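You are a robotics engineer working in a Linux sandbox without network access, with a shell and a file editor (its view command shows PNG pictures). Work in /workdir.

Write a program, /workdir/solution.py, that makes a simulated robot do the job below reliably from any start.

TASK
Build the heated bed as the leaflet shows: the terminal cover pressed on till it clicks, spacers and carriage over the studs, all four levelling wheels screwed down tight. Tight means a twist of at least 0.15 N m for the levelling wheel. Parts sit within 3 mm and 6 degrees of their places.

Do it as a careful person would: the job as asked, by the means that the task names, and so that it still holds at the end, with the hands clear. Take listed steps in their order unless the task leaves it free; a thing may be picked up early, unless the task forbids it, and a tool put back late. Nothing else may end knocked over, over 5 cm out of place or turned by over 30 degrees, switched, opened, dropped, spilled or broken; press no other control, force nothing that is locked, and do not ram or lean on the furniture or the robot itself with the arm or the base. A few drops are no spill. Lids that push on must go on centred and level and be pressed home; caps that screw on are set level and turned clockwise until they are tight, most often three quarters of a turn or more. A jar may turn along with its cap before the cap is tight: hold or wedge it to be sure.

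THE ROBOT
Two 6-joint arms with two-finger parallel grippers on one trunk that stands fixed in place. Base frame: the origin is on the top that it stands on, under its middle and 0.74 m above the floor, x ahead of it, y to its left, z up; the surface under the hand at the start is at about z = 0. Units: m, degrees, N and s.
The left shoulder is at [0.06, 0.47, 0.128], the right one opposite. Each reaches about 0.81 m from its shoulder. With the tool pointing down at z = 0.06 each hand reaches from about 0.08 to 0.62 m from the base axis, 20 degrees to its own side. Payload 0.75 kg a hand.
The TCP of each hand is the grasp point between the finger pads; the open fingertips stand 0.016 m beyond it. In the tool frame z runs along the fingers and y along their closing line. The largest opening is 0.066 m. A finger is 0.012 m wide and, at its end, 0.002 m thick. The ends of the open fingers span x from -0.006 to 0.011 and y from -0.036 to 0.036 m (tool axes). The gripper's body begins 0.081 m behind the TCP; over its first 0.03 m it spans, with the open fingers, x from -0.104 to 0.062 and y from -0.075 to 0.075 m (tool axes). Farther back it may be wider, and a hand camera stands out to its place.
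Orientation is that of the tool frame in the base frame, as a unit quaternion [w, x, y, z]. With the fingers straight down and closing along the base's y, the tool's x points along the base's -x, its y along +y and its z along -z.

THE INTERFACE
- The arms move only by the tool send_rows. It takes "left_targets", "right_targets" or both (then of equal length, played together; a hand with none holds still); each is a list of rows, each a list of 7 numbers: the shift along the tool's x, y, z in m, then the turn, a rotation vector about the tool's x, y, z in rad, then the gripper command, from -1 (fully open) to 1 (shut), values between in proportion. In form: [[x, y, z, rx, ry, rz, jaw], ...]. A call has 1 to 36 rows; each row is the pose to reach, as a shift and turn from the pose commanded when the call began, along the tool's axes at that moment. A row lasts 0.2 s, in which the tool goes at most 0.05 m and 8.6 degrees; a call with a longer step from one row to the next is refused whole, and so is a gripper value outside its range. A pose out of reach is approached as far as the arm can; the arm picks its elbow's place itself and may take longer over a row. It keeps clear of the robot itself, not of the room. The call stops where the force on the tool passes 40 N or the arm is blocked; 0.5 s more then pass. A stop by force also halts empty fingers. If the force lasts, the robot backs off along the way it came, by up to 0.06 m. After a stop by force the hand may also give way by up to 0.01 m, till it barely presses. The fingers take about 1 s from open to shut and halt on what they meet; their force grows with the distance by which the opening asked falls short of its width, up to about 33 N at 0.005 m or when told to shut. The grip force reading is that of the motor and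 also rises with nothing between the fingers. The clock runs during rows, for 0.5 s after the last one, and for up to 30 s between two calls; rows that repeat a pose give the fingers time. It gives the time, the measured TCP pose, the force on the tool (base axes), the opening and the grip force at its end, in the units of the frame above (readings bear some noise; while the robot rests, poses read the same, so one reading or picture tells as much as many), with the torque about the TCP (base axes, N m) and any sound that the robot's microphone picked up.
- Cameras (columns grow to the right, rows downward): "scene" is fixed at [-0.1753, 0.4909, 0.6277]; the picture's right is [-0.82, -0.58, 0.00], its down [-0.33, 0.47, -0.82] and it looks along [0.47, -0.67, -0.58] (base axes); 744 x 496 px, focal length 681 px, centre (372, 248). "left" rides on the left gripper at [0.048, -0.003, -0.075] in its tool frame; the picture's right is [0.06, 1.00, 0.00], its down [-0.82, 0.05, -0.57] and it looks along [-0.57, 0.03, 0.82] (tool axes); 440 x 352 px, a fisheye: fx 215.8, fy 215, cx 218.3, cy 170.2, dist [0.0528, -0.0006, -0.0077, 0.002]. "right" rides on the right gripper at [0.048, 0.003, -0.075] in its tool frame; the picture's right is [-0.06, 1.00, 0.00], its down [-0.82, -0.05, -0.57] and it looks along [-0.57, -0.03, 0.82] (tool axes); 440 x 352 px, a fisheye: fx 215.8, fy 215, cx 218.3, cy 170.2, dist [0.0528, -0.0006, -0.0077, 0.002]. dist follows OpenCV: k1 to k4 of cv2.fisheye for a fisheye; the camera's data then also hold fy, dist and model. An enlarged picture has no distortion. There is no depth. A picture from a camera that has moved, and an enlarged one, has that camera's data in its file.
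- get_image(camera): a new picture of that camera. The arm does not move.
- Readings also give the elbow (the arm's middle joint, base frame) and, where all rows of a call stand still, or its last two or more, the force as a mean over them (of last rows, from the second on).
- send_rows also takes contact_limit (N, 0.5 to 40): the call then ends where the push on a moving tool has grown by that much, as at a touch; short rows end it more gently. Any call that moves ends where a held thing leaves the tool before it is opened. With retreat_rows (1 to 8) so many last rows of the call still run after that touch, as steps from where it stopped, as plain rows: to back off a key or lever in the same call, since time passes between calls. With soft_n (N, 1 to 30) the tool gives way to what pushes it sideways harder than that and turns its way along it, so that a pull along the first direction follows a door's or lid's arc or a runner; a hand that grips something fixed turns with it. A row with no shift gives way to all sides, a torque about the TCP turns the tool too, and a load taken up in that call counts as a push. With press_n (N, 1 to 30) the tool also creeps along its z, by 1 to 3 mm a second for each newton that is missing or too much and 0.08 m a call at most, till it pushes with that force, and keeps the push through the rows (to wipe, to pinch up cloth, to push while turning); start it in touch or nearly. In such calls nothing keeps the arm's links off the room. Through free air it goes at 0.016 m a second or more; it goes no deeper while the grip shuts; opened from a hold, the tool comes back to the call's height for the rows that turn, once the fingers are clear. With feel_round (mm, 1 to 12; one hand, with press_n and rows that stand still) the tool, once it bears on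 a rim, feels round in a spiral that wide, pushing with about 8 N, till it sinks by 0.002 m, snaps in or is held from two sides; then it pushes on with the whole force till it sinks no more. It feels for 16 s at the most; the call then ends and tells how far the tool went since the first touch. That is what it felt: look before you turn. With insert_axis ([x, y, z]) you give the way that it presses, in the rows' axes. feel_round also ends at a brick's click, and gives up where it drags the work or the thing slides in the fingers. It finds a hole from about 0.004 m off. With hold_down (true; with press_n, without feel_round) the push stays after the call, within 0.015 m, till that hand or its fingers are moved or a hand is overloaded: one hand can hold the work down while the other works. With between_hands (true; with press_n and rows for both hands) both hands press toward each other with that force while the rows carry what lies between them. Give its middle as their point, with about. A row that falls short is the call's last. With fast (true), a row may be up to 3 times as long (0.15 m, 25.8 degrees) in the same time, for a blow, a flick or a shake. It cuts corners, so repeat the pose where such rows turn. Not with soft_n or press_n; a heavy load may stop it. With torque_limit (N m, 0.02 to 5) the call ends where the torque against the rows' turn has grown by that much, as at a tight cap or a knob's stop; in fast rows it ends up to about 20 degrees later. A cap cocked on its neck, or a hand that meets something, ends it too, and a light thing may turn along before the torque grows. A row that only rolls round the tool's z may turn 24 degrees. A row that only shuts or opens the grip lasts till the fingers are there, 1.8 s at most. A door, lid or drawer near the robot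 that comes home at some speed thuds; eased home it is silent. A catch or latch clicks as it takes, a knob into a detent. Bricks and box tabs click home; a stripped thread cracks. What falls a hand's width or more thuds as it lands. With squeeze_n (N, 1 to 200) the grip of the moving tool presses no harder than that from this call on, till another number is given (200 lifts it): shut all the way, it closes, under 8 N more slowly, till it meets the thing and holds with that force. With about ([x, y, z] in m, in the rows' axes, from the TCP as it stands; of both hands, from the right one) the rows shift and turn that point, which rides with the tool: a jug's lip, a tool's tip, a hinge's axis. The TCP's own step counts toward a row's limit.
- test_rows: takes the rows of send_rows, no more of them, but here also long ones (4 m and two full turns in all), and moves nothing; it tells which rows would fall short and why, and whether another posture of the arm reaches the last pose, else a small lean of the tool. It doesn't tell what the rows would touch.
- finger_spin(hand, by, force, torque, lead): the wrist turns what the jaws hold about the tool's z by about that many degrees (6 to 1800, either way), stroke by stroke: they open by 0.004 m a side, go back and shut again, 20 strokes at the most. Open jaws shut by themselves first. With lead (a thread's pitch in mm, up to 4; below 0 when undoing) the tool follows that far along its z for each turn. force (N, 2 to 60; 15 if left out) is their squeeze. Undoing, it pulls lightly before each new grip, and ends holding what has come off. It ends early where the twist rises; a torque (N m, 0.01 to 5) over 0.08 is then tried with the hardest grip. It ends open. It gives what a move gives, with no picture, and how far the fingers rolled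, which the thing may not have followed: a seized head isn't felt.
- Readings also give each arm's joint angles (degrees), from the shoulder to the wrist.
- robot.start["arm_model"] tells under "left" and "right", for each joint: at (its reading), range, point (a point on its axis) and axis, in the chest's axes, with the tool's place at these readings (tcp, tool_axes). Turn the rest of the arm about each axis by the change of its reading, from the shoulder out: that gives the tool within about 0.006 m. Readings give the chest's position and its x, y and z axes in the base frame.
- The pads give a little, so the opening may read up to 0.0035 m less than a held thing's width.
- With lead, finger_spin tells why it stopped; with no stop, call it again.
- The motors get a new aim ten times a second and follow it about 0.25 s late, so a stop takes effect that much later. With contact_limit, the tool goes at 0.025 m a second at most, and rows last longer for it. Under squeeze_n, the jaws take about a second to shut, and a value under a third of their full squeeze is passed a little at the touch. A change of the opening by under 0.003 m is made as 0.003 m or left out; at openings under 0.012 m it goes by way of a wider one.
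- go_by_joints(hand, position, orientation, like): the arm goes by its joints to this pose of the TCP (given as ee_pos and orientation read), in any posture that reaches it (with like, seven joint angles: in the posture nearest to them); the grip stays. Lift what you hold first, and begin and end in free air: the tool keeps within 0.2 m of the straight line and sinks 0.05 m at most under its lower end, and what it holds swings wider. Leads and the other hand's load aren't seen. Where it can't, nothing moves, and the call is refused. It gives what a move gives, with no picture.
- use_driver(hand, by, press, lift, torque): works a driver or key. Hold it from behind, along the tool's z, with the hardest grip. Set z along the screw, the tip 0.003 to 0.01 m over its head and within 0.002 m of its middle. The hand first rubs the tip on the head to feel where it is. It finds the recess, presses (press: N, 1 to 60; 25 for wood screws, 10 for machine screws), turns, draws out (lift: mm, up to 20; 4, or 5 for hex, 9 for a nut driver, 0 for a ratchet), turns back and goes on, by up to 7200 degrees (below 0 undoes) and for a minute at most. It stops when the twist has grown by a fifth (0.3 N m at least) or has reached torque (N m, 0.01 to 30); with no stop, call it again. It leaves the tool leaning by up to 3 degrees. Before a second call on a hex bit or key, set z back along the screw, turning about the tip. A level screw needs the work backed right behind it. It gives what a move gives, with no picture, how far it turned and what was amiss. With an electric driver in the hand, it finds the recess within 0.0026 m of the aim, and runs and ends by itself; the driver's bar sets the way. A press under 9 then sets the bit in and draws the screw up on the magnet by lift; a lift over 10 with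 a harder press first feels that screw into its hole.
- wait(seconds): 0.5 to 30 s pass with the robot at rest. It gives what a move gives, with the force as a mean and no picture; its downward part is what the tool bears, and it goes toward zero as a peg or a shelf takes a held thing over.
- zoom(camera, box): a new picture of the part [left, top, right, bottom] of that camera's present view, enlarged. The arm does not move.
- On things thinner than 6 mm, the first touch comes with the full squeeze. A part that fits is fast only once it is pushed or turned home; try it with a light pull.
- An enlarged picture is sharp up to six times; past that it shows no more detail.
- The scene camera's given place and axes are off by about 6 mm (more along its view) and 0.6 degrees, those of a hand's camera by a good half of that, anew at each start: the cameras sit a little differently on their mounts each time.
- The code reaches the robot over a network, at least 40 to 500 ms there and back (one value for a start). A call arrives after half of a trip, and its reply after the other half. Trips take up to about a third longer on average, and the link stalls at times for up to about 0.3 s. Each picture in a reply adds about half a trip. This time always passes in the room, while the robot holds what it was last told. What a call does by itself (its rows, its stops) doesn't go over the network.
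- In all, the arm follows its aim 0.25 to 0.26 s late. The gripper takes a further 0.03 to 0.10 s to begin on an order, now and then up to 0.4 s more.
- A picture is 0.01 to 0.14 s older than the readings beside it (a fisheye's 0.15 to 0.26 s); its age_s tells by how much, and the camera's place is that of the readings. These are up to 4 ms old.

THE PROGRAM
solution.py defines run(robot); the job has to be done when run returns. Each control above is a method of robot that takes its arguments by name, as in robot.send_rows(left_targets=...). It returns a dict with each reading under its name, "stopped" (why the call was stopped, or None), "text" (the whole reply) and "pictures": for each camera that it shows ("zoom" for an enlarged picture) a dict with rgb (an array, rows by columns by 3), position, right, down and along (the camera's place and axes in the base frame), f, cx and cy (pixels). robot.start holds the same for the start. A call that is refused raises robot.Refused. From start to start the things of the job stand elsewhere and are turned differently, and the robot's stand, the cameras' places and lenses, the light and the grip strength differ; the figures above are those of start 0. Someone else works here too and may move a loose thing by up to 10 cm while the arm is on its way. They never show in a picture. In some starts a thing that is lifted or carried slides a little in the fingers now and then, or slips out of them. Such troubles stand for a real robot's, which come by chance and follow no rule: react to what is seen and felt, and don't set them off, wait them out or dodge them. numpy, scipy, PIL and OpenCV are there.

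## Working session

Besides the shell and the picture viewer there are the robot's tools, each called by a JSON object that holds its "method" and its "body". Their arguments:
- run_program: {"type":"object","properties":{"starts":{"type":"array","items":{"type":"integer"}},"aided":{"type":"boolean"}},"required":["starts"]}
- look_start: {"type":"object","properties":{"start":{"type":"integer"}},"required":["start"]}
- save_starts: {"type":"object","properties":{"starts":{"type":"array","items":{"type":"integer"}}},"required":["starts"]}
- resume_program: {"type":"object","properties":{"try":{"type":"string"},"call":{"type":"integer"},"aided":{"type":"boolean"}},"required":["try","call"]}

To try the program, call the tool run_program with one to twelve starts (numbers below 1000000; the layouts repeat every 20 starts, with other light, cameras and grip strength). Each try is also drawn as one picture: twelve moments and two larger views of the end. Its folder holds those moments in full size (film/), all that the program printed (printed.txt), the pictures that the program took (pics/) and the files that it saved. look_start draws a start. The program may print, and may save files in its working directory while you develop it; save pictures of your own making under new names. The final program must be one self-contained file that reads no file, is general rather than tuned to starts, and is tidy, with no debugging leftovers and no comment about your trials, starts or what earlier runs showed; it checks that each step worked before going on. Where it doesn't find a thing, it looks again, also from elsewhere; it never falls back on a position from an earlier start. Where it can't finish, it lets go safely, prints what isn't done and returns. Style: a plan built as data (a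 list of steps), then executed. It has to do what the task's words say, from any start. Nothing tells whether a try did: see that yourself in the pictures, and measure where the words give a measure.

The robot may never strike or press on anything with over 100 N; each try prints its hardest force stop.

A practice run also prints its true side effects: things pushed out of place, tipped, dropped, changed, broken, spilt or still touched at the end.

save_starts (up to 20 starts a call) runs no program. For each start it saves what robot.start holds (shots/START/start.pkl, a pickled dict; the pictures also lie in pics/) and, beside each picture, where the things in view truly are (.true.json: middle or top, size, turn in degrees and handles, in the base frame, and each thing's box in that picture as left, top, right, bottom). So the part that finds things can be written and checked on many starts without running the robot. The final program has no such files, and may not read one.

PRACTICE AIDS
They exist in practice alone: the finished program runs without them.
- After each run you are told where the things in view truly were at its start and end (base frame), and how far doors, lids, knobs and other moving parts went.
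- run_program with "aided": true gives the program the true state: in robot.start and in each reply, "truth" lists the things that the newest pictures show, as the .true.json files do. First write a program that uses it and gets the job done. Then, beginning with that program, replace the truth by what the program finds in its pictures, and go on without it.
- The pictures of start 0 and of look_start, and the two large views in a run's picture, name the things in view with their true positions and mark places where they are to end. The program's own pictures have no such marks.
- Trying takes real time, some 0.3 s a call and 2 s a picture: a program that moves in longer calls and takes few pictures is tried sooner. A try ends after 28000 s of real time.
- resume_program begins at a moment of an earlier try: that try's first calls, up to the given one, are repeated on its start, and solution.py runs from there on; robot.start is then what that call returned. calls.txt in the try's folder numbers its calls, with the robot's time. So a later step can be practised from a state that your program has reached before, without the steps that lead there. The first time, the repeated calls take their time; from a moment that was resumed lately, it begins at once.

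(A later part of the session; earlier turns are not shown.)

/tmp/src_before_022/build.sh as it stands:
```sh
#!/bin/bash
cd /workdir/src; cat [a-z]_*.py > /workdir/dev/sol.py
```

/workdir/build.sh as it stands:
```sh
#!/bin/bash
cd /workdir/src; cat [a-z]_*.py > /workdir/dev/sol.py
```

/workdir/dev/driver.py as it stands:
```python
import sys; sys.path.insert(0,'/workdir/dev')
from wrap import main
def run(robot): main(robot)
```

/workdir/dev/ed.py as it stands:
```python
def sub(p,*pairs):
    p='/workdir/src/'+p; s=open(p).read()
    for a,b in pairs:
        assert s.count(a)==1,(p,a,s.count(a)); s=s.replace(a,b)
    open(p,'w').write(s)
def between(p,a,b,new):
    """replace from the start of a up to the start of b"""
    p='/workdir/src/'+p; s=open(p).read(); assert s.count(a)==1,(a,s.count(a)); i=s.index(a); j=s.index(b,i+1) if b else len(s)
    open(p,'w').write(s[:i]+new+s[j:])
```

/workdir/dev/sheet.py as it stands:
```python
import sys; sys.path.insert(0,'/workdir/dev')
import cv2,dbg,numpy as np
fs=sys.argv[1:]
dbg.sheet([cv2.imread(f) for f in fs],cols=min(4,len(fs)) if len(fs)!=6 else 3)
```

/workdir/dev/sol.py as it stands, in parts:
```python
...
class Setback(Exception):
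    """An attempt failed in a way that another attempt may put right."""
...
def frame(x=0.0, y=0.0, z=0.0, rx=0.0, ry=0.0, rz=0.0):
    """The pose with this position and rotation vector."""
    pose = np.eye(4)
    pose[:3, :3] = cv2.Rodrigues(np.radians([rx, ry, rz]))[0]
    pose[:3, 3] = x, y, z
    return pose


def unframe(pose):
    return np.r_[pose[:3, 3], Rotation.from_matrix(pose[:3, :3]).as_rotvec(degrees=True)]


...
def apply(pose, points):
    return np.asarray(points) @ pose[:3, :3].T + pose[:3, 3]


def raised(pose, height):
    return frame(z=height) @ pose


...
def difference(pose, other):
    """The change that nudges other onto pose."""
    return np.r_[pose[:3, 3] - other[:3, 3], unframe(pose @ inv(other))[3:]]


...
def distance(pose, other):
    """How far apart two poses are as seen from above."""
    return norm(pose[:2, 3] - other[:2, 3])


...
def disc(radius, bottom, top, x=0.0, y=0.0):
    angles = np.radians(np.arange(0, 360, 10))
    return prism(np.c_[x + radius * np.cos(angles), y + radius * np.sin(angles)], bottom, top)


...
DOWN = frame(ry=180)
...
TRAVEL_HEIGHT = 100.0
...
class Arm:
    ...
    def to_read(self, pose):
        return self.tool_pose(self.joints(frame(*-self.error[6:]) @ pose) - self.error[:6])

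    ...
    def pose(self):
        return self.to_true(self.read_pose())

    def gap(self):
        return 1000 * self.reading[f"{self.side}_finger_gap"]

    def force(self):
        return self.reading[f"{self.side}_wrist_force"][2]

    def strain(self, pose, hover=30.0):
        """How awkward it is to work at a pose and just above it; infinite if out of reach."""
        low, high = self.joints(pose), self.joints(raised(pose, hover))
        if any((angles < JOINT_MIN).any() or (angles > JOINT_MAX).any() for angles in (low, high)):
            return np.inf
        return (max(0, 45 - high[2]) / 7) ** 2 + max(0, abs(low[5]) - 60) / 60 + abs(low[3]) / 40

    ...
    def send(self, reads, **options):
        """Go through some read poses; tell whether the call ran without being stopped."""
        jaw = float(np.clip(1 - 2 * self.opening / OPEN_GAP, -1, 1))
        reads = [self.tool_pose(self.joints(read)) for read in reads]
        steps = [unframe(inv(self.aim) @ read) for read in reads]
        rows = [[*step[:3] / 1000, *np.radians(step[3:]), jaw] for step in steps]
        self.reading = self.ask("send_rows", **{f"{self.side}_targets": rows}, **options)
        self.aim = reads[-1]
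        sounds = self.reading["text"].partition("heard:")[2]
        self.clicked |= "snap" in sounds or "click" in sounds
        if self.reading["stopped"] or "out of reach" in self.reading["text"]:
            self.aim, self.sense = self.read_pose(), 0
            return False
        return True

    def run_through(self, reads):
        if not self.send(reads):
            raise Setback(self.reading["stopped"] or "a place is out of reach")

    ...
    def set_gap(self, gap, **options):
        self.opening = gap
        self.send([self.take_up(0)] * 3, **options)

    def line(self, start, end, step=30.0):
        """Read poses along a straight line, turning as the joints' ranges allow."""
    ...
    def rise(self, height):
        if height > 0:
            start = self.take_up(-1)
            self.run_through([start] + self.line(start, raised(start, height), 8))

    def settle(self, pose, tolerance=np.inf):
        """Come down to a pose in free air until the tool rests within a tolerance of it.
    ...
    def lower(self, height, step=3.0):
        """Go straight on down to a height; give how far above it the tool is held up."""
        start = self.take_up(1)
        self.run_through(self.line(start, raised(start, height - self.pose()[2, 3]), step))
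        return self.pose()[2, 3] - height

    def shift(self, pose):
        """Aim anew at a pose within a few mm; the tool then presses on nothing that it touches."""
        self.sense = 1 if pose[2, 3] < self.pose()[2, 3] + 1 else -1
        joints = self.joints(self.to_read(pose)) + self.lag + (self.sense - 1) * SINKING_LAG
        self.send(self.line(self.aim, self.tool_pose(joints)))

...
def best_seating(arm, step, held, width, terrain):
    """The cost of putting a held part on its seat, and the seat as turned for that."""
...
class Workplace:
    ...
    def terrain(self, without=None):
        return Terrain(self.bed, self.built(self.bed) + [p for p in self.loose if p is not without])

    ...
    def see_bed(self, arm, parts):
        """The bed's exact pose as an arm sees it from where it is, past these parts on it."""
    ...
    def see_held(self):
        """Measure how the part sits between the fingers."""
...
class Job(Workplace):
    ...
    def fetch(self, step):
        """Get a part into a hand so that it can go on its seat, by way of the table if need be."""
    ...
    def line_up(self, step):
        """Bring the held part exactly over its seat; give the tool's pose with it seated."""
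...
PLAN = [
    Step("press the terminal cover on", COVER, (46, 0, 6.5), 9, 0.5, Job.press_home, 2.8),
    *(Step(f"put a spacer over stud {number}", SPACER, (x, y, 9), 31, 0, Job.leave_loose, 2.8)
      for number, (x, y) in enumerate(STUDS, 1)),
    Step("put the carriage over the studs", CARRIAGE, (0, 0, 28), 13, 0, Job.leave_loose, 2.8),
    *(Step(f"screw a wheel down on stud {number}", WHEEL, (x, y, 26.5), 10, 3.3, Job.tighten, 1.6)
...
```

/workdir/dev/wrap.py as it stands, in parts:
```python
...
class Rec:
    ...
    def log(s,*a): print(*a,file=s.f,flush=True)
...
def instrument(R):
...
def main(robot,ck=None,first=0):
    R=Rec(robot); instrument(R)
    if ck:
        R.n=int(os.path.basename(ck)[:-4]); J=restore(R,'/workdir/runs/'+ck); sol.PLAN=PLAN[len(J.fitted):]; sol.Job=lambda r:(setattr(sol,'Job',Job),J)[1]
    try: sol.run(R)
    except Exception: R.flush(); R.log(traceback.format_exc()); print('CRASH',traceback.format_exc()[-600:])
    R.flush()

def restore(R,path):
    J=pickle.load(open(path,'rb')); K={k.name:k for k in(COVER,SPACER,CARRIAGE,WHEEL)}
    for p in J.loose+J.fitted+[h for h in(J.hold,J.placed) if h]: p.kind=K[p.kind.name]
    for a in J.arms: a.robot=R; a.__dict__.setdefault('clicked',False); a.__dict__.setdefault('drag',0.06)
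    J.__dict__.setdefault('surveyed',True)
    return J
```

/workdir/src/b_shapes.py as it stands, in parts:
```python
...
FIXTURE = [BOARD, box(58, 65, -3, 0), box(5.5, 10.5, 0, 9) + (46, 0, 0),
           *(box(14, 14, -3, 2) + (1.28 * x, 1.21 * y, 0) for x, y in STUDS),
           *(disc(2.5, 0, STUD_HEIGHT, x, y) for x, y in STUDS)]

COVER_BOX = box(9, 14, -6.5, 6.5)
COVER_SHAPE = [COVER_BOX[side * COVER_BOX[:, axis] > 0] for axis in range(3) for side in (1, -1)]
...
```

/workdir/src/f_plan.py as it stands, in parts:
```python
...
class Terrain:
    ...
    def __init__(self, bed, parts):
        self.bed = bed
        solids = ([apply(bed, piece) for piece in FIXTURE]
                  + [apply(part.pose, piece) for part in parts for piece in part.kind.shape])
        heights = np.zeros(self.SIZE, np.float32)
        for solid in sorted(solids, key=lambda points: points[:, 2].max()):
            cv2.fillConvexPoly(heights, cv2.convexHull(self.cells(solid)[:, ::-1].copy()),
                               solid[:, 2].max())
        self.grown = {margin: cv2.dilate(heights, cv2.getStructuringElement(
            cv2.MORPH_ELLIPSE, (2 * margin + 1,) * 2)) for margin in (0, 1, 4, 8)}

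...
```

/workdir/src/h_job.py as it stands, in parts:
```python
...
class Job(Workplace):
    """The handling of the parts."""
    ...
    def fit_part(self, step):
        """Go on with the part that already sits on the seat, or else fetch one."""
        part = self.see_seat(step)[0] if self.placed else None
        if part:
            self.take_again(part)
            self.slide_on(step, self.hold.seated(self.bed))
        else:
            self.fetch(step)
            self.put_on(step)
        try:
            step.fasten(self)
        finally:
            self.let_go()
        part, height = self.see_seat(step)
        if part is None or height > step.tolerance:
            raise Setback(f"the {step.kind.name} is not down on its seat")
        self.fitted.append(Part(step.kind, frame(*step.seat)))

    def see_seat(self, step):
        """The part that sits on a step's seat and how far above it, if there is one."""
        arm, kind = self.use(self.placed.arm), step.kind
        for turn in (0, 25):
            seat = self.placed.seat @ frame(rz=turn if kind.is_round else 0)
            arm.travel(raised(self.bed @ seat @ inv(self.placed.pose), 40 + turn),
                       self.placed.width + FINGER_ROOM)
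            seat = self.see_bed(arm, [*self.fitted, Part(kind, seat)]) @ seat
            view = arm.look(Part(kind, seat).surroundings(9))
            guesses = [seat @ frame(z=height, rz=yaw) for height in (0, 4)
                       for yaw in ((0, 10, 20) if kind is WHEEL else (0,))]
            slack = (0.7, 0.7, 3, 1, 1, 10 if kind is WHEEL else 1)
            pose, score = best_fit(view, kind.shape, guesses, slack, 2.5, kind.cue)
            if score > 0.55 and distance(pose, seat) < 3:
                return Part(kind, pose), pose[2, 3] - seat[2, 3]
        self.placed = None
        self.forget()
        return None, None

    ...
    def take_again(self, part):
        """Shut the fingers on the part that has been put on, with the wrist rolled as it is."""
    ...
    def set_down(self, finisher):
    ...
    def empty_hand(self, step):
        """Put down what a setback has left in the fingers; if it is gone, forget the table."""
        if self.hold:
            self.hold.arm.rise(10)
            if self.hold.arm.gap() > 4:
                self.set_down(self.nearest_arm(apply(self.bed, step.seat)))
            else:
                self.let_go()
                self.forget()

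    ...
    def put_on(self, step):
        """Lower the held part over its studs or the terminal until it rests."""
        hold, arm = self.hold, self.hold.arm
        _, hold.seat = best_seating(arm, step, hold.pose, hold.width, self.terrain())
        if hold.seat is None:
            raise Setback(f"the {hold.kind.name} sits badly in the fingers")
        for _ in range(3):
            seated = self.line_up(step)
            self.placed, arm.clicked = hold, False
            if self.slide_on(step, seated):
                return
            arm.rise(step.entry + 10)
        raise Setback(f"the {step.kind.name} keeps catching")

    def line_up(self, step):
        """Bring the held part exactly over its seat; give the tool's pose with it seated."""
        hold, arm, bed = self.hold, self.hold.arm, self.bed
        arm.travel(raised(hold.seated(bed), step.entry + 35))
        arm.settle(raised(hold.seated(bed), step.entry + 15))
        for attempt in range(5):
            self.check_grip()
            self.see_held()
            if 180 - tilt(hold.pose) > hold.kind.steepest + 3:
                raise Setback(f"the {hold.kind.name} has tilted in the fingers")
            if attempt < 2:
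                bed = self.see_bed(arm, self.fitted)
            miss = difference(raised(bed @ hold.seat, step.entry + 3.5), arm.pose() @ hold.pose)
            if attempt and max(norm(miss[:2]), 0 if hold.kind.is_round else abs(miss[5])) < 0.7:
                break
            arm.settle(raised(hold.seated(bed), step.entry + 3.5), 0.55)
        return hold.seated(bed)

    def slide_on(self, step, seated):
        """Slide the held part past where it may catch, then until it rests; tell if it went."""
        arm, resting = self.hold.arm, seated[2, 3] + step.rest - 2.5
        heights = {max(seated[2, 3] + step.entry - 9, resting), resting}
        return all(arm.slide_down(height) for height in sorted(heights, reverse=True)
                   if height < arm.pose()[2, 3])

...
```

```bash
cd /workdir && grep -h "feel_round\|press_n" runs/*/log.txt | cut -c1-420 | head -8; ls dev; ls runs/024_start34/ck; grep -h "^> wiggle" -B2 -A3 runs/02[24]_*/log.txt | grep -v "^> wiggle\|fit#\|zoom" | sed 's/send_rows //; s/Tz.*//; s/  */ /g' | cut -c1-100 | head -90
```

```text
#55 t=112 send_rows R8 press_n=8 insert_axis=[0.17935324298320557, 0.008577905099177677, 0.9837473424490237] [402.4 -68.2  34. ] F [ 1.3  2.7 10.3] Tz 0.04 gap 26.7 33.1
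#56 t=114 send_rows R8 press_n=16 insert_axis=[0.1851173203480375, 0.0023114231371326025, 0.9827137095971761] [402.6 -68.1  33.9] F [-2.1 -1.5 16.7] Tz 0.07 gap 26.7 33.0
#57 t=116 send_rows R8 press_n=24 insert_axis=[0.18896790974659772, -0.0037174115801017643, 0.98197622676781] [402.9 -67.5  32.6] F [-6.1 -5.6 24. ] Tz 0.1 gap 26.7 32.6 heard: snap
#58 t=118 send_rows R8 press_n=30 insert_axis=[0.19846231361201516, -0.009908033340413644, 0.9800584375184428] [403.6 -67.   32.2] F [-8.5 -8.9 31.7] Tz 0.03 gap 26.7 33.0
#57 t=126 send_rows R8 press_n=8 insert_axis=[0.17234804503584417, 0.004011990633787476, 0.9850279464581078] [401.6 -14.4  34.3] F [-1.1  0.1  9.2] Tz -0.05 gap 26.8 25.7
#58 t=128 send_rows R8 press_n=16 insert_axis=[0.17628222602297272, 0.001975813884765551, 0.9843376823772816] [401.8 -14.1  34.2] F [-1.1  0.8 18.2] Tz -0.06 gap 26.8 26.1
#59 t=131 send_rows R8 press_n=24 insert_axis=[0.18241189125453833, -0.005791575937400274, 0.9832051462320075] [402.5 -13.7  32.9] F [-5.1 -4.8 25. ] Tz 0.0 gap 26.8 25.7 heard: snap
#60 t=133 send_rows R8 press_n=30 insert_axis=[0.19070168887673591, -0.013257135943722282, 0.9815585128794565] [402.9 -13.3  32.1] F [-8.  -9.3 31. ] Tz -0.02 gap 26.8 25.6
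__pycache__
bed0.py
dbg.py
driver.py
ed.py
fallback_023.py
kin0.py
lg.sh
lib0.py
plot.py
sheet.py
sm.sh
sol.py
tw.py
wrap.py
0.pkl
103.pkl
139.pkl
179.pkl
210.pkl
263.pkl
376.pkl
570.pkl
735.pkl
911.pkl
#122 t=200 R4 [393.9 -8.3 59. ] F [-0.4 0.6 9.4] 
 = lower 6.6 F 9.4
#123 t=204 R13 [393. -9.3 51.6] F [-0.7 -0.1 4.7] 
#124 t=206 R8 [394.2 -8.9 30.4] F [-4.4 -5.4 4.4] 
 = lower 2.5 F 4.4
--
#762 t=1085 R4 [314.6 -9.7 57.4] F [ 1.2 1.9 13. ] 
 = lower 6.5 F 13.0
#763 t=1088 R13 [313.9 -9.7 52.8] F [-5.3 -7. 4.1] 
#764 t=1089 R1 [313.9 -9.7 52.8] F [-4.3 -6.6 5.3] 
 = lower 2.1 F 5.3
--
#940 t=1310 R4 [ 392.1 -108.1 57.5] F [-1.5 -1.2 11.2] 
 = lower 6.5 F 11.2
#941 t=1313 R13 [ 392.5 -108. 53. ] F [-1.6 -0.1 6.6] 
#942 t=1314 R1 [ 392.5 -108. 53. ] F [-2.7 -1.7 6.3] 
 = lower 2.2 F 6.3
--
#192 t=353 L5 [308.5 44. 65.4] F [ 1.6 -0.8 13.1] 
 = lower 6.7 F 13.1
#193 t=356 L13 [308.5 44.6 54.8] F [ 2.4 -2.9 1.6] 
#194 t=358 L7 [308.7 43.7 38.3] F [ 0.3 -1.6 2.3] 
 = lower 4.1 F 2.3
--
#255 t=463 L5 [353.1 -7.8 67.6] F [ 0.8 0.6 10.4] 
 = lower 6.4 F 10.4
#256 t=467 L13 [351.5 -6.5 57.2] F [-0.7 0.5 0.8] 
#257 t=468 L1 [352.1 -7.4 57.1] F [ 1.5 -1.7 1.1] 
 = lower 2.4 F 1.1
--
#157 t=263 R5 [ 309.3 -102. 61.3] F [-2.8 -0.4 12.5] 
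 = lower 6.3 F 12.5
#158 t=267 R13 [ 308.9 -104.5 49.3] F [1.5 3.7 0.3] 
#159 t=269 R7 [ 309.7 -103.3 36.4] F [-0.4 1.1 4.6] 
 = lower 5.9 F 4.6
--
#837 t=1191 R5 [ 393.9 -114.2 57.8] F [3.5 4.5 5.6] 
 = lower 6.7 F 5.6
#838 t=1194 R13 [ 394.5 -114.5 53.4] F [-0.2 -0.4 9.2] 
#839 t=1195 R1 [ 394.6 -114.5 53.4] F [-0.8 1.1 12.5] 
 = lower 2.5 F 12.5
--
#254 t=422 R4 [ 395.8 -115.9 69.2] F [-1.2 -1.3 12.3] 
 = lower 7.5 F 12.3
#255 t=425 R13 [ 394.7 -116.9 58.6] F [1.5 0.9 1.2] 
#256 t=427 R8 [ 395.3 -115.6 42.2] F [0.5 1.9 3.1] 
 = lower 5.0 F 3.1
--
#287 t=484 L5 [351. -55. 67.] F [-0.3 1.8 12.8] 
 = lower 7.3 F 12.8
#288 t=487 L13 [351. -55.2 66.8] F [-3.8 8.1 7.4] 
#289 t=488 L4 [351. -55.3 78.8] F [ 0.5 -0.7 -4.4] 
> line_up carriage
--
#298 t=498 L5 [351.7 -55.9 67.1] F [ 0.2 0.5 11. ] 
 = lower 7.6 F 11.0
#299 t=501 L13 [351.8 -55.6 66.8] F [-5.5 8.8 5.2] 
#300 t=503 L4 [352.1 -56.5 81.7] F [ 0.2 -0.5 -3.9] 
> line_up carriage
--
#318 t=530 L5 [352.1 -55.8 67. ] F [-1.2 2.4 12.5] 
 = lower 7.2 F 12.5
#319 t=533 L13 [351.9 -55.9 66.7] F [-3.1 5.9 8. ] 
#320 t=535 L4 [351.6 -56.2 79.2] F [ 1. 0.2 -4.6] 
** SAY put the carriage over the studs: the carriage keeps catching
--
#119 t=202 R5 [390. -5.4 65. ] F [ 1.3 1.9 12.9] 
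 = lower 7.3 F 12.9
#120 t=206 R13 [389.2 -7.4 50.1] F [1.2 4.3 1.7] 
#121 t=207 R6 [389.5 -6.2 41.5] F [-0.2 1. 4.4] 
 = lower 8.4 F 4.4
#122 t=211 R13 [389.6 -6.4 37.1] F [-0.8 -1.3 1.9] 
> let_go
#123 t=212 R1 [389.6 -6.4 37.1] F [1.7 1.7 5.9] 
--
#261 t=448 L5 [347.9 -70.4 69. ] F [ 1.3 -1.9 13.1] 
 = lower 7.5 F 13.1
#262 t=451 L13 [346.3 -70.4 58.5] F [ 2.7 -1.9 1.9] 
#263 t=452 L2 [346.6 -70.6 58.2] F [ 1.9 -1.2 5.5] 
 = lower 3.2 F 5.5
--
#162 t=312 R5 [392.7 -6.1 60.8] F [ 2.5 5.6 12.6] 
 = lower 6.6 F 12.6
#163 t=316 R13 [392.3 -7.3 54.5] F [3.8 6.9 8. ] 
#164 t=318 R9 [392.8 -7.1 34.1] F [-5.6 -6. 5.9] 
 = lower 4.4 F 5.9
--
#367 t=688 R5 [391.7 -8.9 58.5] F [ 2. 5.1 11.9] 
 = lower 6.4 F 11.9
#368 t=692 R13 [391.2 -9.1 54.1] F [-6.8 -8.7 2.5] 
```

```bash
cd /workdir && cat > solution.py <<'E'
import sys; sys.path.insert(0,'/workdir/dev')
from wrap import *
import sol
def run(robot):
    R=Rec(robot); instrument(R); R.n=263; J=restore(R,'/workdir/runs/024_start34/ck/263.pkl'); step=PLAN[5]
    J.fetch(step); hold,arm=J.hold,J.hold.arm
    _,hold.seat=best_seating(arm,step,hold.pose,hold.width,J.terrain())
    def rel(tag):
        J.see_held(); bed=J.see_bed(arm,J.fitted)
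        print(tag,difference(arm.pose()@hold.pose,bed@hold.seat).round(2),arm.reading[arm.side+'_wrist_force']); return bed
    for off in [(0,0),(-1.3,0),(0,-1.3),(0,1.3),(1.3,0),(-2,0)]:
        seated=J.line_up(step); arm.settle(frame(*off)@raised(seated,step.entry+3.5),0.4); rel(f'hover {off}')
        left=arm.lower(seated[2,3]+7); print('  left',round(left,1),arm.force())
        if arm.force()<6 and left<3: break
        rel('  stuck'); arm.rise(20)
    base=arm.aim
    for d in [(7,0),(-7,0),(0,7),(0,-7)]:
        arm.run_through(arm.line(arm.aim,frame(*d)@raised(base,4),3)+[frame(*d)@raised(base,4)]*3); rel(f'push {d}')
    arm.shift(arm.pose()); arm.rise(40)
    # trunk probe
    for a in J.arms:
        for lean in (0,20,35):
            for y in (-120,-60,0,60,120):
                out=[]
                for yaw in (0,90,-90):
                    lim=None
                    for x in range(220,60,-15):
                        T=frame(x,y,15)@frame(ry=-lean)@frame(rz=yaw)@DOWN
                        if a.strain(T)==np.inf: lim='j%d'%x; break
                        s=unframe(inv(a.aim)@T)
                        t=robot.test_rows(**{a.side+'_targets':[[*s[:3]/1000,*np.radians(s[3:]),0]]})['text']
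                        if 'body' in t or 'meet' in t: lim=x; break
                    out.append(lim)
                print(a.side,'lean',lean,'y',y,out)
        break
    print(t)
E
```

```text
(no output)
```

{"method": "resume_program", "body": {"try": "024_start34", "call": 263, "aided": true}}

```text
start 34: the program ran to its end; ended at 587 s after 394 calls; force stops 0; side effects: hb carriage is still touched; picture: runs/025_start34/film.png
truly, at the start (base frame, m): silicone spacer middle [0.218, 0.22, 0.009], turned 159.0 degrees; silicone spacer middle [0.201, 0.113, 0.009], turned -107.0 degrees; silicone spacer middle [0.288, 0.15, 0.019], turned 36.0 degrees; silicone spacer middle [0.302, 0.104, 0.019], turned 79.0 degrees; bed carriage middle [0.4, 0.157, 0.019], turned -108.0 degrees; terminal cover middle [0.219, -0.044, 0.014], turned -170.0 degrees; levelling wheel middle [0.448, -0.273, 0.016], turned -40.0 degrees; levelling wheel middle [0.379, -0.258, 0.016], turned 163.0 degrees; levelling wheel middle [0.454, -0.02, 0.016], turned -11.0 degrees; levelling wheel middle [0.417, -0.16, 0.016], turned -168.0 degrees; heated bed middle [0.35, -0.06, 0.027], turned -90.0 degrees; bed kit board middle [0.35, -0.06, 0.008], turned -90.0 degrees; teal t-shirt middle [0.365, 0.423, 0.039], its own corners (two of the hem, then the upper outer ends) [[0.361, 0.343, 0.006], [0.342, 0.419, 0.005], [0.464, 0.44, 0.005], [0.292, 0.363, 0.007]], the middle of its top edge [0.418, 0.514, 0.005], 17% lying open; heated bed leaflet middle [0.636, -0.136, 0.133], turned -95.0 degrees; washing tub middle [0.375, 0.415, 0.03], turned 0.0 degrees; folded teal t-shirt middle [0.322, -0.5, 0.052], turned -90.0 degrees
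truly, at the end (base frame, m): silicone spacer middle [0.392, -0.108, 0.023], turned -70.0 degrees; silicone spacer middle [0.391, -0.013, 0.023], turned -126.0 degrees; silicone spacer middle [0.312, -0.012, 0.023], turned -75.0 degrees; silicone spacer middle [0.312, -0.108, 0.023], turned -121.0 degrees; bed carriage middle [0.353, -0.063, 0.085], turned 90.0 degrees; terminal cover middle [0.398, -0.06, 0.02], turned 90.0 degrees; levelling wheel middle [0.448, -0.273, 0.016], turned -40.0 degrees; levelling wheel middle [0.379, -0.258, 0.016], turned 163.0 degrees; levelling wheel middle [0.454, -0.02, 0.016], turned -11.0 degrees; levelling wheel middle [0.417, -0.16, 0.016], turned -168.0 degrees; heated bed middle [0.352, -0.06, 0.027], turned -90.0 degrees; bed kit board middle [0.35, -0.06, 0.008], turned -90.0 degrees; folded teal t-shirt middle [0.322, -0.5, 0.052], turned -90.0 degrees; folded teal t-shirt middle [0.333, -0.501, 0.031], turned -89.0 degrees; folded teal t-shirt middle [0.324, -0.498, 0.01], turned -91.0 degrees; heated bed leaflet middle [0.636, -0.136, 0.133], turned -95.0 degrees
hover (0, 0) [ 0.26 -0.39 16.01 -0.14  0.   -0.05] [-0.6, 1.0, 1.4]
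  left 4.3 10.6
  stuck [-0.04 -0.27 11.92  0.34  0.32  0.34] [2.2, -0.5, 10.6]
hover (-1.3, 0) [-1.09  0.4  16.4   0.17 -0.05 -0.11] [0.5, -1.2, 1.6]
  left 4.6 9.9
  stuck [-0.39 -0.3  11.88  0.6  -0.19  0.13] [1.7, -0.9, 9.9]
hover (0, -1.3) [ 0.52 -1.51 17.37  0.71  0.31  0.3 ] [0.3, 0.3, 1.3]
  left 5.6 10.5
  stuck [ 0.33 -1.45 13.5   0.62  0.06  0.41] [0.3, -0.3, 10.5]
hover (0, 1.3) [-0.14  1.51 16.46 -0.19 -0.11 -0.15] [1.0, -0.3, 2.0]
  left -0.4 2.1
push (7, 0) [-0.02  0.26  5.2   0.37  0.54 -0.08] [-6.9, 9.3, -0.2]
push (-7, 0) [-0.4   1.23  1.2  -0.44 -0.06  0.25] [10.0, -13.2, -0.3]
push (0, 7) [-1.03  1.84  0.87 -1.24 -0.48  0.47] [10.5, -16.9, -1.9]
push (0, -7) [-0.05 -0.02  4.46  0.14  0.3   0.28] [-7.2, 10.6, -0.9]
right lean 0 y -120 [None, None, 'j130']
right lean 0 y -60 [None, None, 'j145']
right lean 0 y 0 [70, 85, 'j145']
right lean 0 y 60 [None, None, 'j160']
right lean 0 y 120 ['j220', 'j220', 'j220']
right lean 20 y -120 [None, None, 'j220']
right lean 20 y -60 [70, 85, 'j220']
right lean 20 y 0 [115, 130, 'j220']
right lean 20 y 60 [85, 100, 'j220']
right lean 20 y 120 ['j220', 'j220', 'j220']
right lean 35 y -120 [None, 100, None]
right lean 35 y -60 [100, 130, None]
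right lean 35 y 0 [130, 145, None]
right lean 35 y 60 [130, 130, 'j220']
right lean 35 y 120 [130, 130, 'j220']
right hand would fall short: row 1 (row 1: the arm would meet the robot's body; short by 0.017 m and 3.0 degrees; another posture of the arm reaches the last pose)
```

```bash
cd /workdir && ls runs/024_start39/film | head -20; ls runs/024_start39/pics | head -30; python3 dev/sheet.py start0/pics/000_scene.png runs/024_start39/film/$(ls runs/024_start39/film | sed -n 4p)
```

```text
00_0s.png
01_56s.png
02_95s.png
03_166s.png
04_258s.png
05_401s.png
06_558s.png
07_768s.png
08_950s.png
09_1171s.png
10_1368s.png
11_1662s.png
000_left.json
000_left.png
000_right.json
000_right.png
000_scene.json
000_scene.png
004_zoom.json
004_zoom.png
022_right.json
022_right.png
025_zoom.json
025_zoom.png
027_zoom.json
027_zoom.png
031_zoom.json
031_zoom.png
037_zoom.json
037_zoom.png
055_zoom.json
055_zoom.png
058_zoom.json
058_zoom.png
062_zoom.json
062_zoom.png
068_right.json
068_right.png
070_right.json
070_right.png
073_right.json
073_right.png
```

View /tmp/a.png

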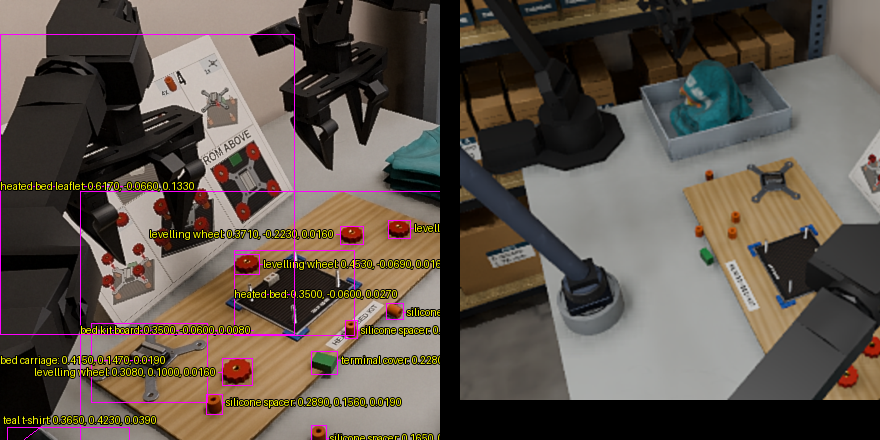

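```bash
cd /workdir && PYTHONPATH=dev python3 - <<'E'
from ed import *
sub('b_shapes.py',("COVER_BOX =","TRUNK = [disc(70, 0, 85), disc(30, 0, 400)]   # in the base frame\n\nCOVER_BOX ="))
sub('f_plan.py',("        solids = ([apply(bed, piece) for piece in FIXTURE]","        solids = (TRUNK + [apply(bed, piece) for piece in FIXTURE]"))
sub('h_job.py',
('''        for _ in range(3):
            seated = self.line_up(step)
''','''        inward = (arm.shoulder - self.bed[:3, 3]) * (1, 1, 0)
        for offset in (0, 1.2, -1.2, 0):
            seated = self.line_up(step, frame(*offset * inward / norm(inward)))
'''),
('''    def line_up(self, step):
        """Bring the held part exactly over its seat; give the tool's pose with it seated."""''',
'''    def line_up(self, step, offset):
        """Bring the held part over its seat, or just beside it; give the tool's seated pose."""'''),
("                bed = self.see_bed(arm, self.fitted)\n            miss","                bed = offset @ self.see_bed(arm, self.fitted)\n            miss"))
E
./build.sh; cp dev/driver.py solution.py; dev/lg.sh 024_start33 "inspect" 140 | sed '/stud 1/q' | head -50; python3 - <<'E'
import re,glob,numpy as np
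for d in sorted(glob.glob('/workdir/runs/02[24]*')):
    t=open(d+'/log.txt').read()
    sc={}
    for m in re.finditer(r'fit#\d+ (\w+) n=(\d+) score=(\S+)',t): sc.setdefault(m[1],[]).append(float(m[3]))
    print(d[-11:],{k:np.sort(v)[:3].tolist() for k,v in sc.items()}, 'seat',re.findall(r'= see_seat (\S+)',t))
E
```

```text
> inspect terminal cover
 fit#64 cover n=54 score=0.93 [231.5 18.1 10.6] d [0.9 0.3 2.1 -3.6 -27.6 8.5] tilt 27.8
 = plan right lean 0 cost 0.3 direct True closing [-0.53 -0.81 -0.25] 0.0s
> pick_up terminal cover right 
 = settle 1 [-0.5 1.7 2. 0.2 -0.5 -0.1]
 fit#70 cover n=2 score=1.00 [234.4 23.8 11.9] d [2.9 5.7 1.4 0.3 -0.9 0.3] tilt 28.6
 = settle 2 [-0.9 -0.7 -0.5 0.2 -0. -0. ]
 = lower 1.2 F 3.2
 fit#76 cover n=1 score=0.94 [4.2 -0.1 12.5] d [-0.1 -0.1 -1.6 0.4 0. -0.1] tilt 156.0
 = see_held [4.2 -0.1 12.5] axis [-0.41 -0. -0.91] gap 26.6
** SAY press the terminal cover on: the terminal cover sits badly in the fingers
> set_down right
 = settle 1 [2.4 0.4 0.7 0.4 -0.5 -0.1]
 = lower 4.1 F 11.0
> let_go
> inspect terminal cover
 fit#86 cover n=27 score=1.00 [145.3 -102.1 4.5] d [-0.2 0.4 -3.3 -0. -0.1 9.5] tilt 0.1
 = plan right lean 0 cost 0.0 direct True closing [-1. 0.01 -0. ] 0.0s
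> pick_up terminal cover right 
 = settle 1 [-2.5 -0.2 0. 0.1 0.4 -0.1]
 fit#89 cover n=2 score=1.00 [145.4 -102.2 5.1] d [0. -0.1 0.5 -0.1 -0.1 -0.1] tilt 0.2
 = settle 1 [-0.3 0.1 -0.6 -0.1 0.1 0.1]
 = lower 0.8 F 2.9
 fit#94 cover n=1 score=1.00 [2.6 -0. 13.3] d [-0.2 -0. -0.5 0.1 0.3 0. ] tilt 179.8
 = see_held [2.6 -0. 13.3] axis [-0. 0. -1.] gap 26.6
> line_up terminal cover
 = settle 1 [-1.6 1.4 1.1 0.2 0.8 0.4]
 fit#98 cover n=1 score=1.00 [2.6 -0. 13.2] d [0. -0. -0.1 -0.1 -0.1 -0.1] tilt 180.0
 = see_held [2.6 -0. 13.2] axis [-0. -0. -1.] gap 26.6
 fit#99 mat n=3 score=0.94 [365.3 -68.9 13.8] d [-0. -0. 0. 0. 0. 0.] tilt 0.0
 = settle 2 [0.1 -0.2 0.7 -0. -0.2 0.2]
 fit#102 cover n=1 score=1.00 [2.7 0. 13.2] d [0. 0.1 -0. -0. -0. 0. ] tilt 180.0
 = see_held [2.7 0. 13.2] axis [-0. -0. -1.] gap 26.6
 fit#103 mat n=3 score=0.95 [365.3 -68.6 14.1] d [-0. 0.3 1.1 0. 0. 0.1] tilt 0.0
 = lower -0.6 F 3.9
 = lower 1.2 F 7.8
> let_go
 = settle 1 [-0.1 -1.1 -1.5 -0.4 0.2 -0.1]
 = lower 2.1 F 5.7
 = press None 6
> let_go
> see_seat terminal cover
 fit#120 mat n=3 score=0.93 [366.2 -67.6 13.7] d [0.9 1. 0.7 0. 0.1 0. ] tilt 0.1
 fit#121 cover n=2 score=1.00 [412.7 -68.5 18.9] d [0.5 -0.1 -1.2 0.1 0.8 0. ] tilt 0.9
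 = see_seat -1.2
checkpoint 121
===== put a spacer over stud 1
022_start11 {'fingers': [0.99, 0.99], 'mat': [0.92, 0.92, 0.93], 'carriage': [0.83, 0.88, 0.9], 'cover': [0.95, 0.96, 0.99], 'spacer': [0.0, 0.81, 0.95], 'wheel': [0.74, 0.75, 0.76]} seat ['-0.8', '0.9', '1.0', '1.1', '1.4', '0.0', '3.0', '2.9', '0.2', '0.1', '2.3', '0.2', '0.1', '-0.2', '1.2']
/022_start2 {'fingers': [0.97, 0.99], 'mat': [0.94, 0.94, 0.94], 'carriage': [0.85, 0.86, 0.86], 'cover': [0.96, 0.99, 1.0], 'spacer': [0.88, 0.88, 0.89], 'wheel': [0.0, 0.77, 0.79]} seat ['-0.8', '0.7', '1.0', '0.2', '1.4', '0.2', '-0.2', '0.5', '-0.1', '-0.0']
/022_start5 {'fingers': [0.96, 1.0], 'mat': [0.91, 0.93, 0.94], 'carriage': [0.81, 0.88, 0.88], 'cover': [0.99, 0.99, 0.99], 'spacer': [0.79, 0.83, 0.88], 'wheel': [0.82, 0.82, 0.82]} seat ['-1.0', '0.8', '1.2', '1.1', '1.0', '0.4', '0.0', '0.2', '0.2', '0.1']
/022_start9 {'fingers': [0.98, 1.0], 'mat': [0.92, 0.93, 0.93], 'carriage': [0.81, 0.85, 0.86], 'cover': [0.0, 1.0, 1.0], 'spacer': [0.86, 0.86, 0.87], 'wheel': [0.76, 0.81, 0.82]} seat ['-0.9', '-1.1', '0.9', '1.1', '1.0', '0.3', '-0.0', '0.3', '0.3', '0.0']
024_start28 {'fingers': [0.98, 0.99], 'mat': [0.93, 0.93, 0.94], 'carriage': [0.12, 0.81, 0.82], 'cover': [0.99, 1.0, 1.0], 'spacer': [0.87, 0.88, 0.88], 'wheel': [0.79, 0.81, 0.81]} seat ['-1.0', '1.1', '0.4', '0.8', '1.2', '0.6', '-0.1', '0.4', '0.0', '-0.1']
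024_start33 {'fingers': [1.0, 1.0], 'mat': [0.92, 0.93, 0.94], 'carriage': [0.9, 0.91, 0.92], 'cover': [0.93, 0.94, 1.0], 'spacer': [0.89, 0.91, 0.92], 'wheel': [0.82, 0.83, 0.84]} seat ['-1.2', '0.6', '0.8', '0.5', '1.1', '-0.4', '-0.2', '0.2', '-0.1', '-0.1']
024_start34 {'fingers': [0.98, 1.0], 'mat': [0.92, 0.94, 0.95], 'carriage': [0.52, 0.52, 0.55], 'cover': [0.92, 0.96, 0.96], 'spacer': [0.77, 0.92, 0.94], 'wheel': [0.76, 0.77, 0.77]} seat ['-1.5', '0.8', '0.5', '0.3', '1.0', 'None', '2.1', '0.1', '0.7', '0.1', '-0.4']
024_start35 {'fingers': [1.0, 1.0], 'mat': [0.93, 0.93, 0.93], 'carriage': [0.86, 0.88, 0.89], 'cover': [0.98, 0.99, 1.0], 'spacer': [0.87, 0.92, 0.92], 'wheel': [0.86, 0.86, 0.87]} seat ['-1.4', '-0.1', '0.3', '0.3', '0.5', '0.2', '-0.3', '0.1', '-0.4', '-0.1']
024_start36 {'fingers': [0.98, 1.0], 'mat': [0.91, 0.92, 0.93], 'carriage': [0.78, 0.81, 0.87], 'cover': [1.0, 1.0, 1.0], 'spacer': [0.78, 0.88, 0.89], 'wheel': [0.8, 0.82, 0.83]} seat ['-1.1', '0.6', '0.9', '0.1', '0.7', '1.2', '-0.2', '-0.0', '0.1', '-0.2']
024_start39 {'fingers': [0.97, 0.98], 'mat': [0.89, 0.91, 0.93], 'carriage': [0.82, 0.85, 0.87], 'cover': [0.85, 0.94, 0.95], 'spacer': [0.8, 0.84, 0.85], 'wheel': [0.81, 0.82, 0.82]} seat ['-1.1', '1.0', '0.9', '0.5', '1.1', '0.6', '-0.1', '0.2', '0.3', '0.2']
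```

```bash
cd /workdir && PYTHONPATH=dev python3 - <<'E'
from ed import *
sub('h_job.py',
('''        if part:
            self.take_again(part)
            self.slide_on(step, self.hold.seated(self.bed))
        else:
            self.fetch(step)
            self.put_on(step)
        try:
            step.fasten(self)
''','''        if part is None:
            self.fetch(step)
            self.put_on(step)
        try:
            if part:
                self.take_again(part)
                self.slide_on(step, self.hold.seated(self.bed))
            step.fasten(self)
'''),
("            if score > 0.55 and distance(pose, seat) < 3:","            if score > 0.64 and distance(pose, seat) < 3:"),
('''            if self.hold.arm.gap() > 4:
                self.set_down(''','''            if self.hold.arm.gap() > 4:
                self.placed = None
                self.set_down('''))
E
./build.sh; python3 - <<'E'
import re,glob,numpy as np
sc={}
for d in sorted(glob.glob('/workdir/runs/02[124]*')):
    L=open(d+'/log.txt').read().split('\n')
    for i,l in enumerate(L):
        if l.startswith('  = see_seat') and 'None' not in l:
            m=re.search(r'fit#\d+ (\w+) n=(\d+) score=(\S+)',L[i-1]); sc.setdefault(m[1],[]).append(float(m[3]))
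print({k:np.sort(v)[:6].tolist() for k,v in sc.items()})
# slides in the fingers
for d in sorted(glob.glob('/workdir/runs/02[124]*')):
    L=open(d+'/log.txt').read().split('\n'); out=[]; last=None
    for l in L:
        if l.startswith(('> pick_up','> take_again')): last=None; k=l.split()[2]
        m=re.match(r'  = see_held \[(.*?)\]',l)
        if m:
            p=np.array(m[1].split(),float)
            if last is not None and np.linalg.norm(p-last)>1.5: out.append((k,(p-last).round(1).tolist()))
            last=p
    print(d[-11:],out)
E
cat >> dev/wrap.py <<'E'

def inject(seed,which):
    """dev only: drop the part once on its way, for the steps named"""
    rng=np.random.default_rng(seed); lu=Job.line_up; done=set()
    def line_up(self,step,offset):
        key=[w for w in which if w in step.name and w not in done]
        if key:
            done.add(key[0]); arm=self.hold.arm
            end=raised(self.hold.seated(self.bed),step.entry+35); e=arm.to_read(end)
            corners=[arm.aim,raised(arm.aim,max(0,TRAVEL_HEIGHT-arm.aim[2,3])),raised(e,max(0,TRAVEL_HEIGHT-e[2,3])),e]
            reads=[r for p in zip(corners,corners[1:]) for r in arm.line(*p)]
            n=int(rng.integers(1,len(reads)+1)); arm.run_through(reads[:n][:36])
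            sol.print('INJECTED DROP at',arm.pose()[:3,3].round())
            arm.set_gap(self.hold.width+8); arm.set_gap(0); raise Setback('slipped')
        return lu(self,step,offset)
    Job.line_up=line_up
E
cat > solution.py <<'E'
import sys; sys.path.insert(0,'/workdir/dev')
from wrap import main, inject
def run(robot):
    inject(int(abs(robot.start['left_ee_pos'][0])*1e4),['cover','spacer over stud 2','spacer over stud 4','carriage','down on stud 2'])
    main(robot)
E
```

```text
{'cover': [0.95, 1.0, 1.0, 1.0, 1.0, 1.0], 'spacer': [0.77, 0.79, 0.81, 0.84, 0.86, 0.87], 'carriage': [0.77, 0.78, 0.81, 0.82, 0.83, 0.85], 'wheel': [0.8, 0.83, 0.85, 0.86, 0.86, 0.86]}
/021_start1 [('terminal', [0.6, 0.0, 4.0]), ('levelling', [-1.6, -0.9, 5.0]), ('levelling', [0.6, 0.8, -3.5]), ('levelling', [-0.7, -1.3, -1.0]), ('levelling', [0.8, 0.3, 5.4]), ('levelling', [0.0, 0.5, -3.0]), ('levelling', [1.3, 0.9, -4.3]), ('levelling', [-2.0, -0.8, 2.1]), ('levelling', [0.9, 0.4, 2.1]), ('levelling', [0.8, -0.1, -1.5]), ('levelling', [-0.7, -0.4, 4.1]), ('levelling', [-0.5, -0.1, -5.3]), ('levelling', [0.7, 0.3, 4.6]), ('levelling', [-1.0, -0.3, 3.7]), ('levelling', [-1.1, -0.6, 1.5]), ('levelling', [1.3, 0.4, -4.3]), ('levelling', [0.3, 0.7, 2.3]), ('levelling', [0.9, 1.2, -3.1]), ('levelling', [-1.8, -1.1, 4.1]), ('levelling', [-0.9, -1.0, -3.0])]
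/021_start2 [('terminal', [0.0, 0.0, 2.5]), ('spacer', [0.6, -0.1, 4.9]), ('carriage', [0.2, 0.2, -1.7]), ('levelling', [0.7, 0.4, -2.5]), ('levelling', [-0.3, -0.9, 4.4]), ('levelling', [-0.9, 0.1, -3.7]), ('levelling', [1.3, 0.4, 4.0]), ('levelling', [-0.3, -0.6, -2.6]), ('levelling', [0.7, 0.8, -2.1]), ('levelling', [-1.7, -0.7, 2.7]), ('levelling', [1.2, 0.0, -1.0]), ('levelling', [0.4, 0.3, 6.4]), ('levelling', [2.0, 0.5, -5.5]), ('levelling', [-0.3, 0.6, -2.4]), ('levelling', [-0.7, -1.2, 2.4]), ('levelling', [1.2, 1.2, -2.6]), ('levelling', [-1.2, -0.9, 3.0]), ('levelling', [-0.4, -0.4, -1.5]), ('levelling', [0.0, -0.3, 8.0]), ('levelling', [1.4, 0.7, -9.7]), ('levelling', [-1.0, -0.2, -1.9]), ('levelling', [1.0, 0.3, 1.6])]
/021_start5 [('spacer', [1.0, 0.1, -2.6]), ('spacer', [0.2, 0.0, 3.7]), ('carriage', [1.0, -0.1, 4.2])]
/021_start6 [('levelling', [1.2, 0.9, -2.2]), ('levelling', [-2.9, 0.4, 3.5]), ('levelling', [0.9, -0.2, -1.9]), ('levelling', [1.6, -0.4, -1.8]), ('levelling', [0.1, 0.0, 1.9]), ('levelling', [-0.8, -0.6, 1.9]), ('levelling', [0.6, 0.2, 3.5]), ('levelling', [0.9, 0.2, -2.0]), ('levelling', [-2.4, -0.5, 1.6]), ('levelling', [0.4, 0.2, 3.4]), ('levelling', [-2.2, 0.1, 2.8]), ('levelling', [1.0, 1.0, -6.7]), ('levelling', [-1.1, -2.1, 2.3]), ('levelling', [1.5, 1.1, -1.6]), ('levelling', [-0.6, -0.3, 3.8]), ('levelling', [-0.7, -0.7, 1.3]), ('levelling', [1.9, 1.5, -7.8]), ('levelling', [-2.0, -0.3, 1.9]), ('levelling', [1.2, 0.0, 1.0]), ('levelling', [-0.8, -0.5, -2.4]), ('levelling', [0.3, 0.2, 1.6]), ('levelling', [-1.0, 0.0, 2.0])]
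022_start11 [('terminal', [-0.6, 0.1, 1.4])]
/022_start2 []
/022_start5 []
/022_start9 []
024_start28 []
024_start33 [('spacer', [1.3, 0.1, 0.8]), ('spacer', [0.6, 0.1, 1.5])]
024_start34 []
024_start35 []
024_start36 []
024_start39 [('terminal', [0.1, 0.0, 1.7]), ('carriage', [1.5, 0.2, 4.0])]
```

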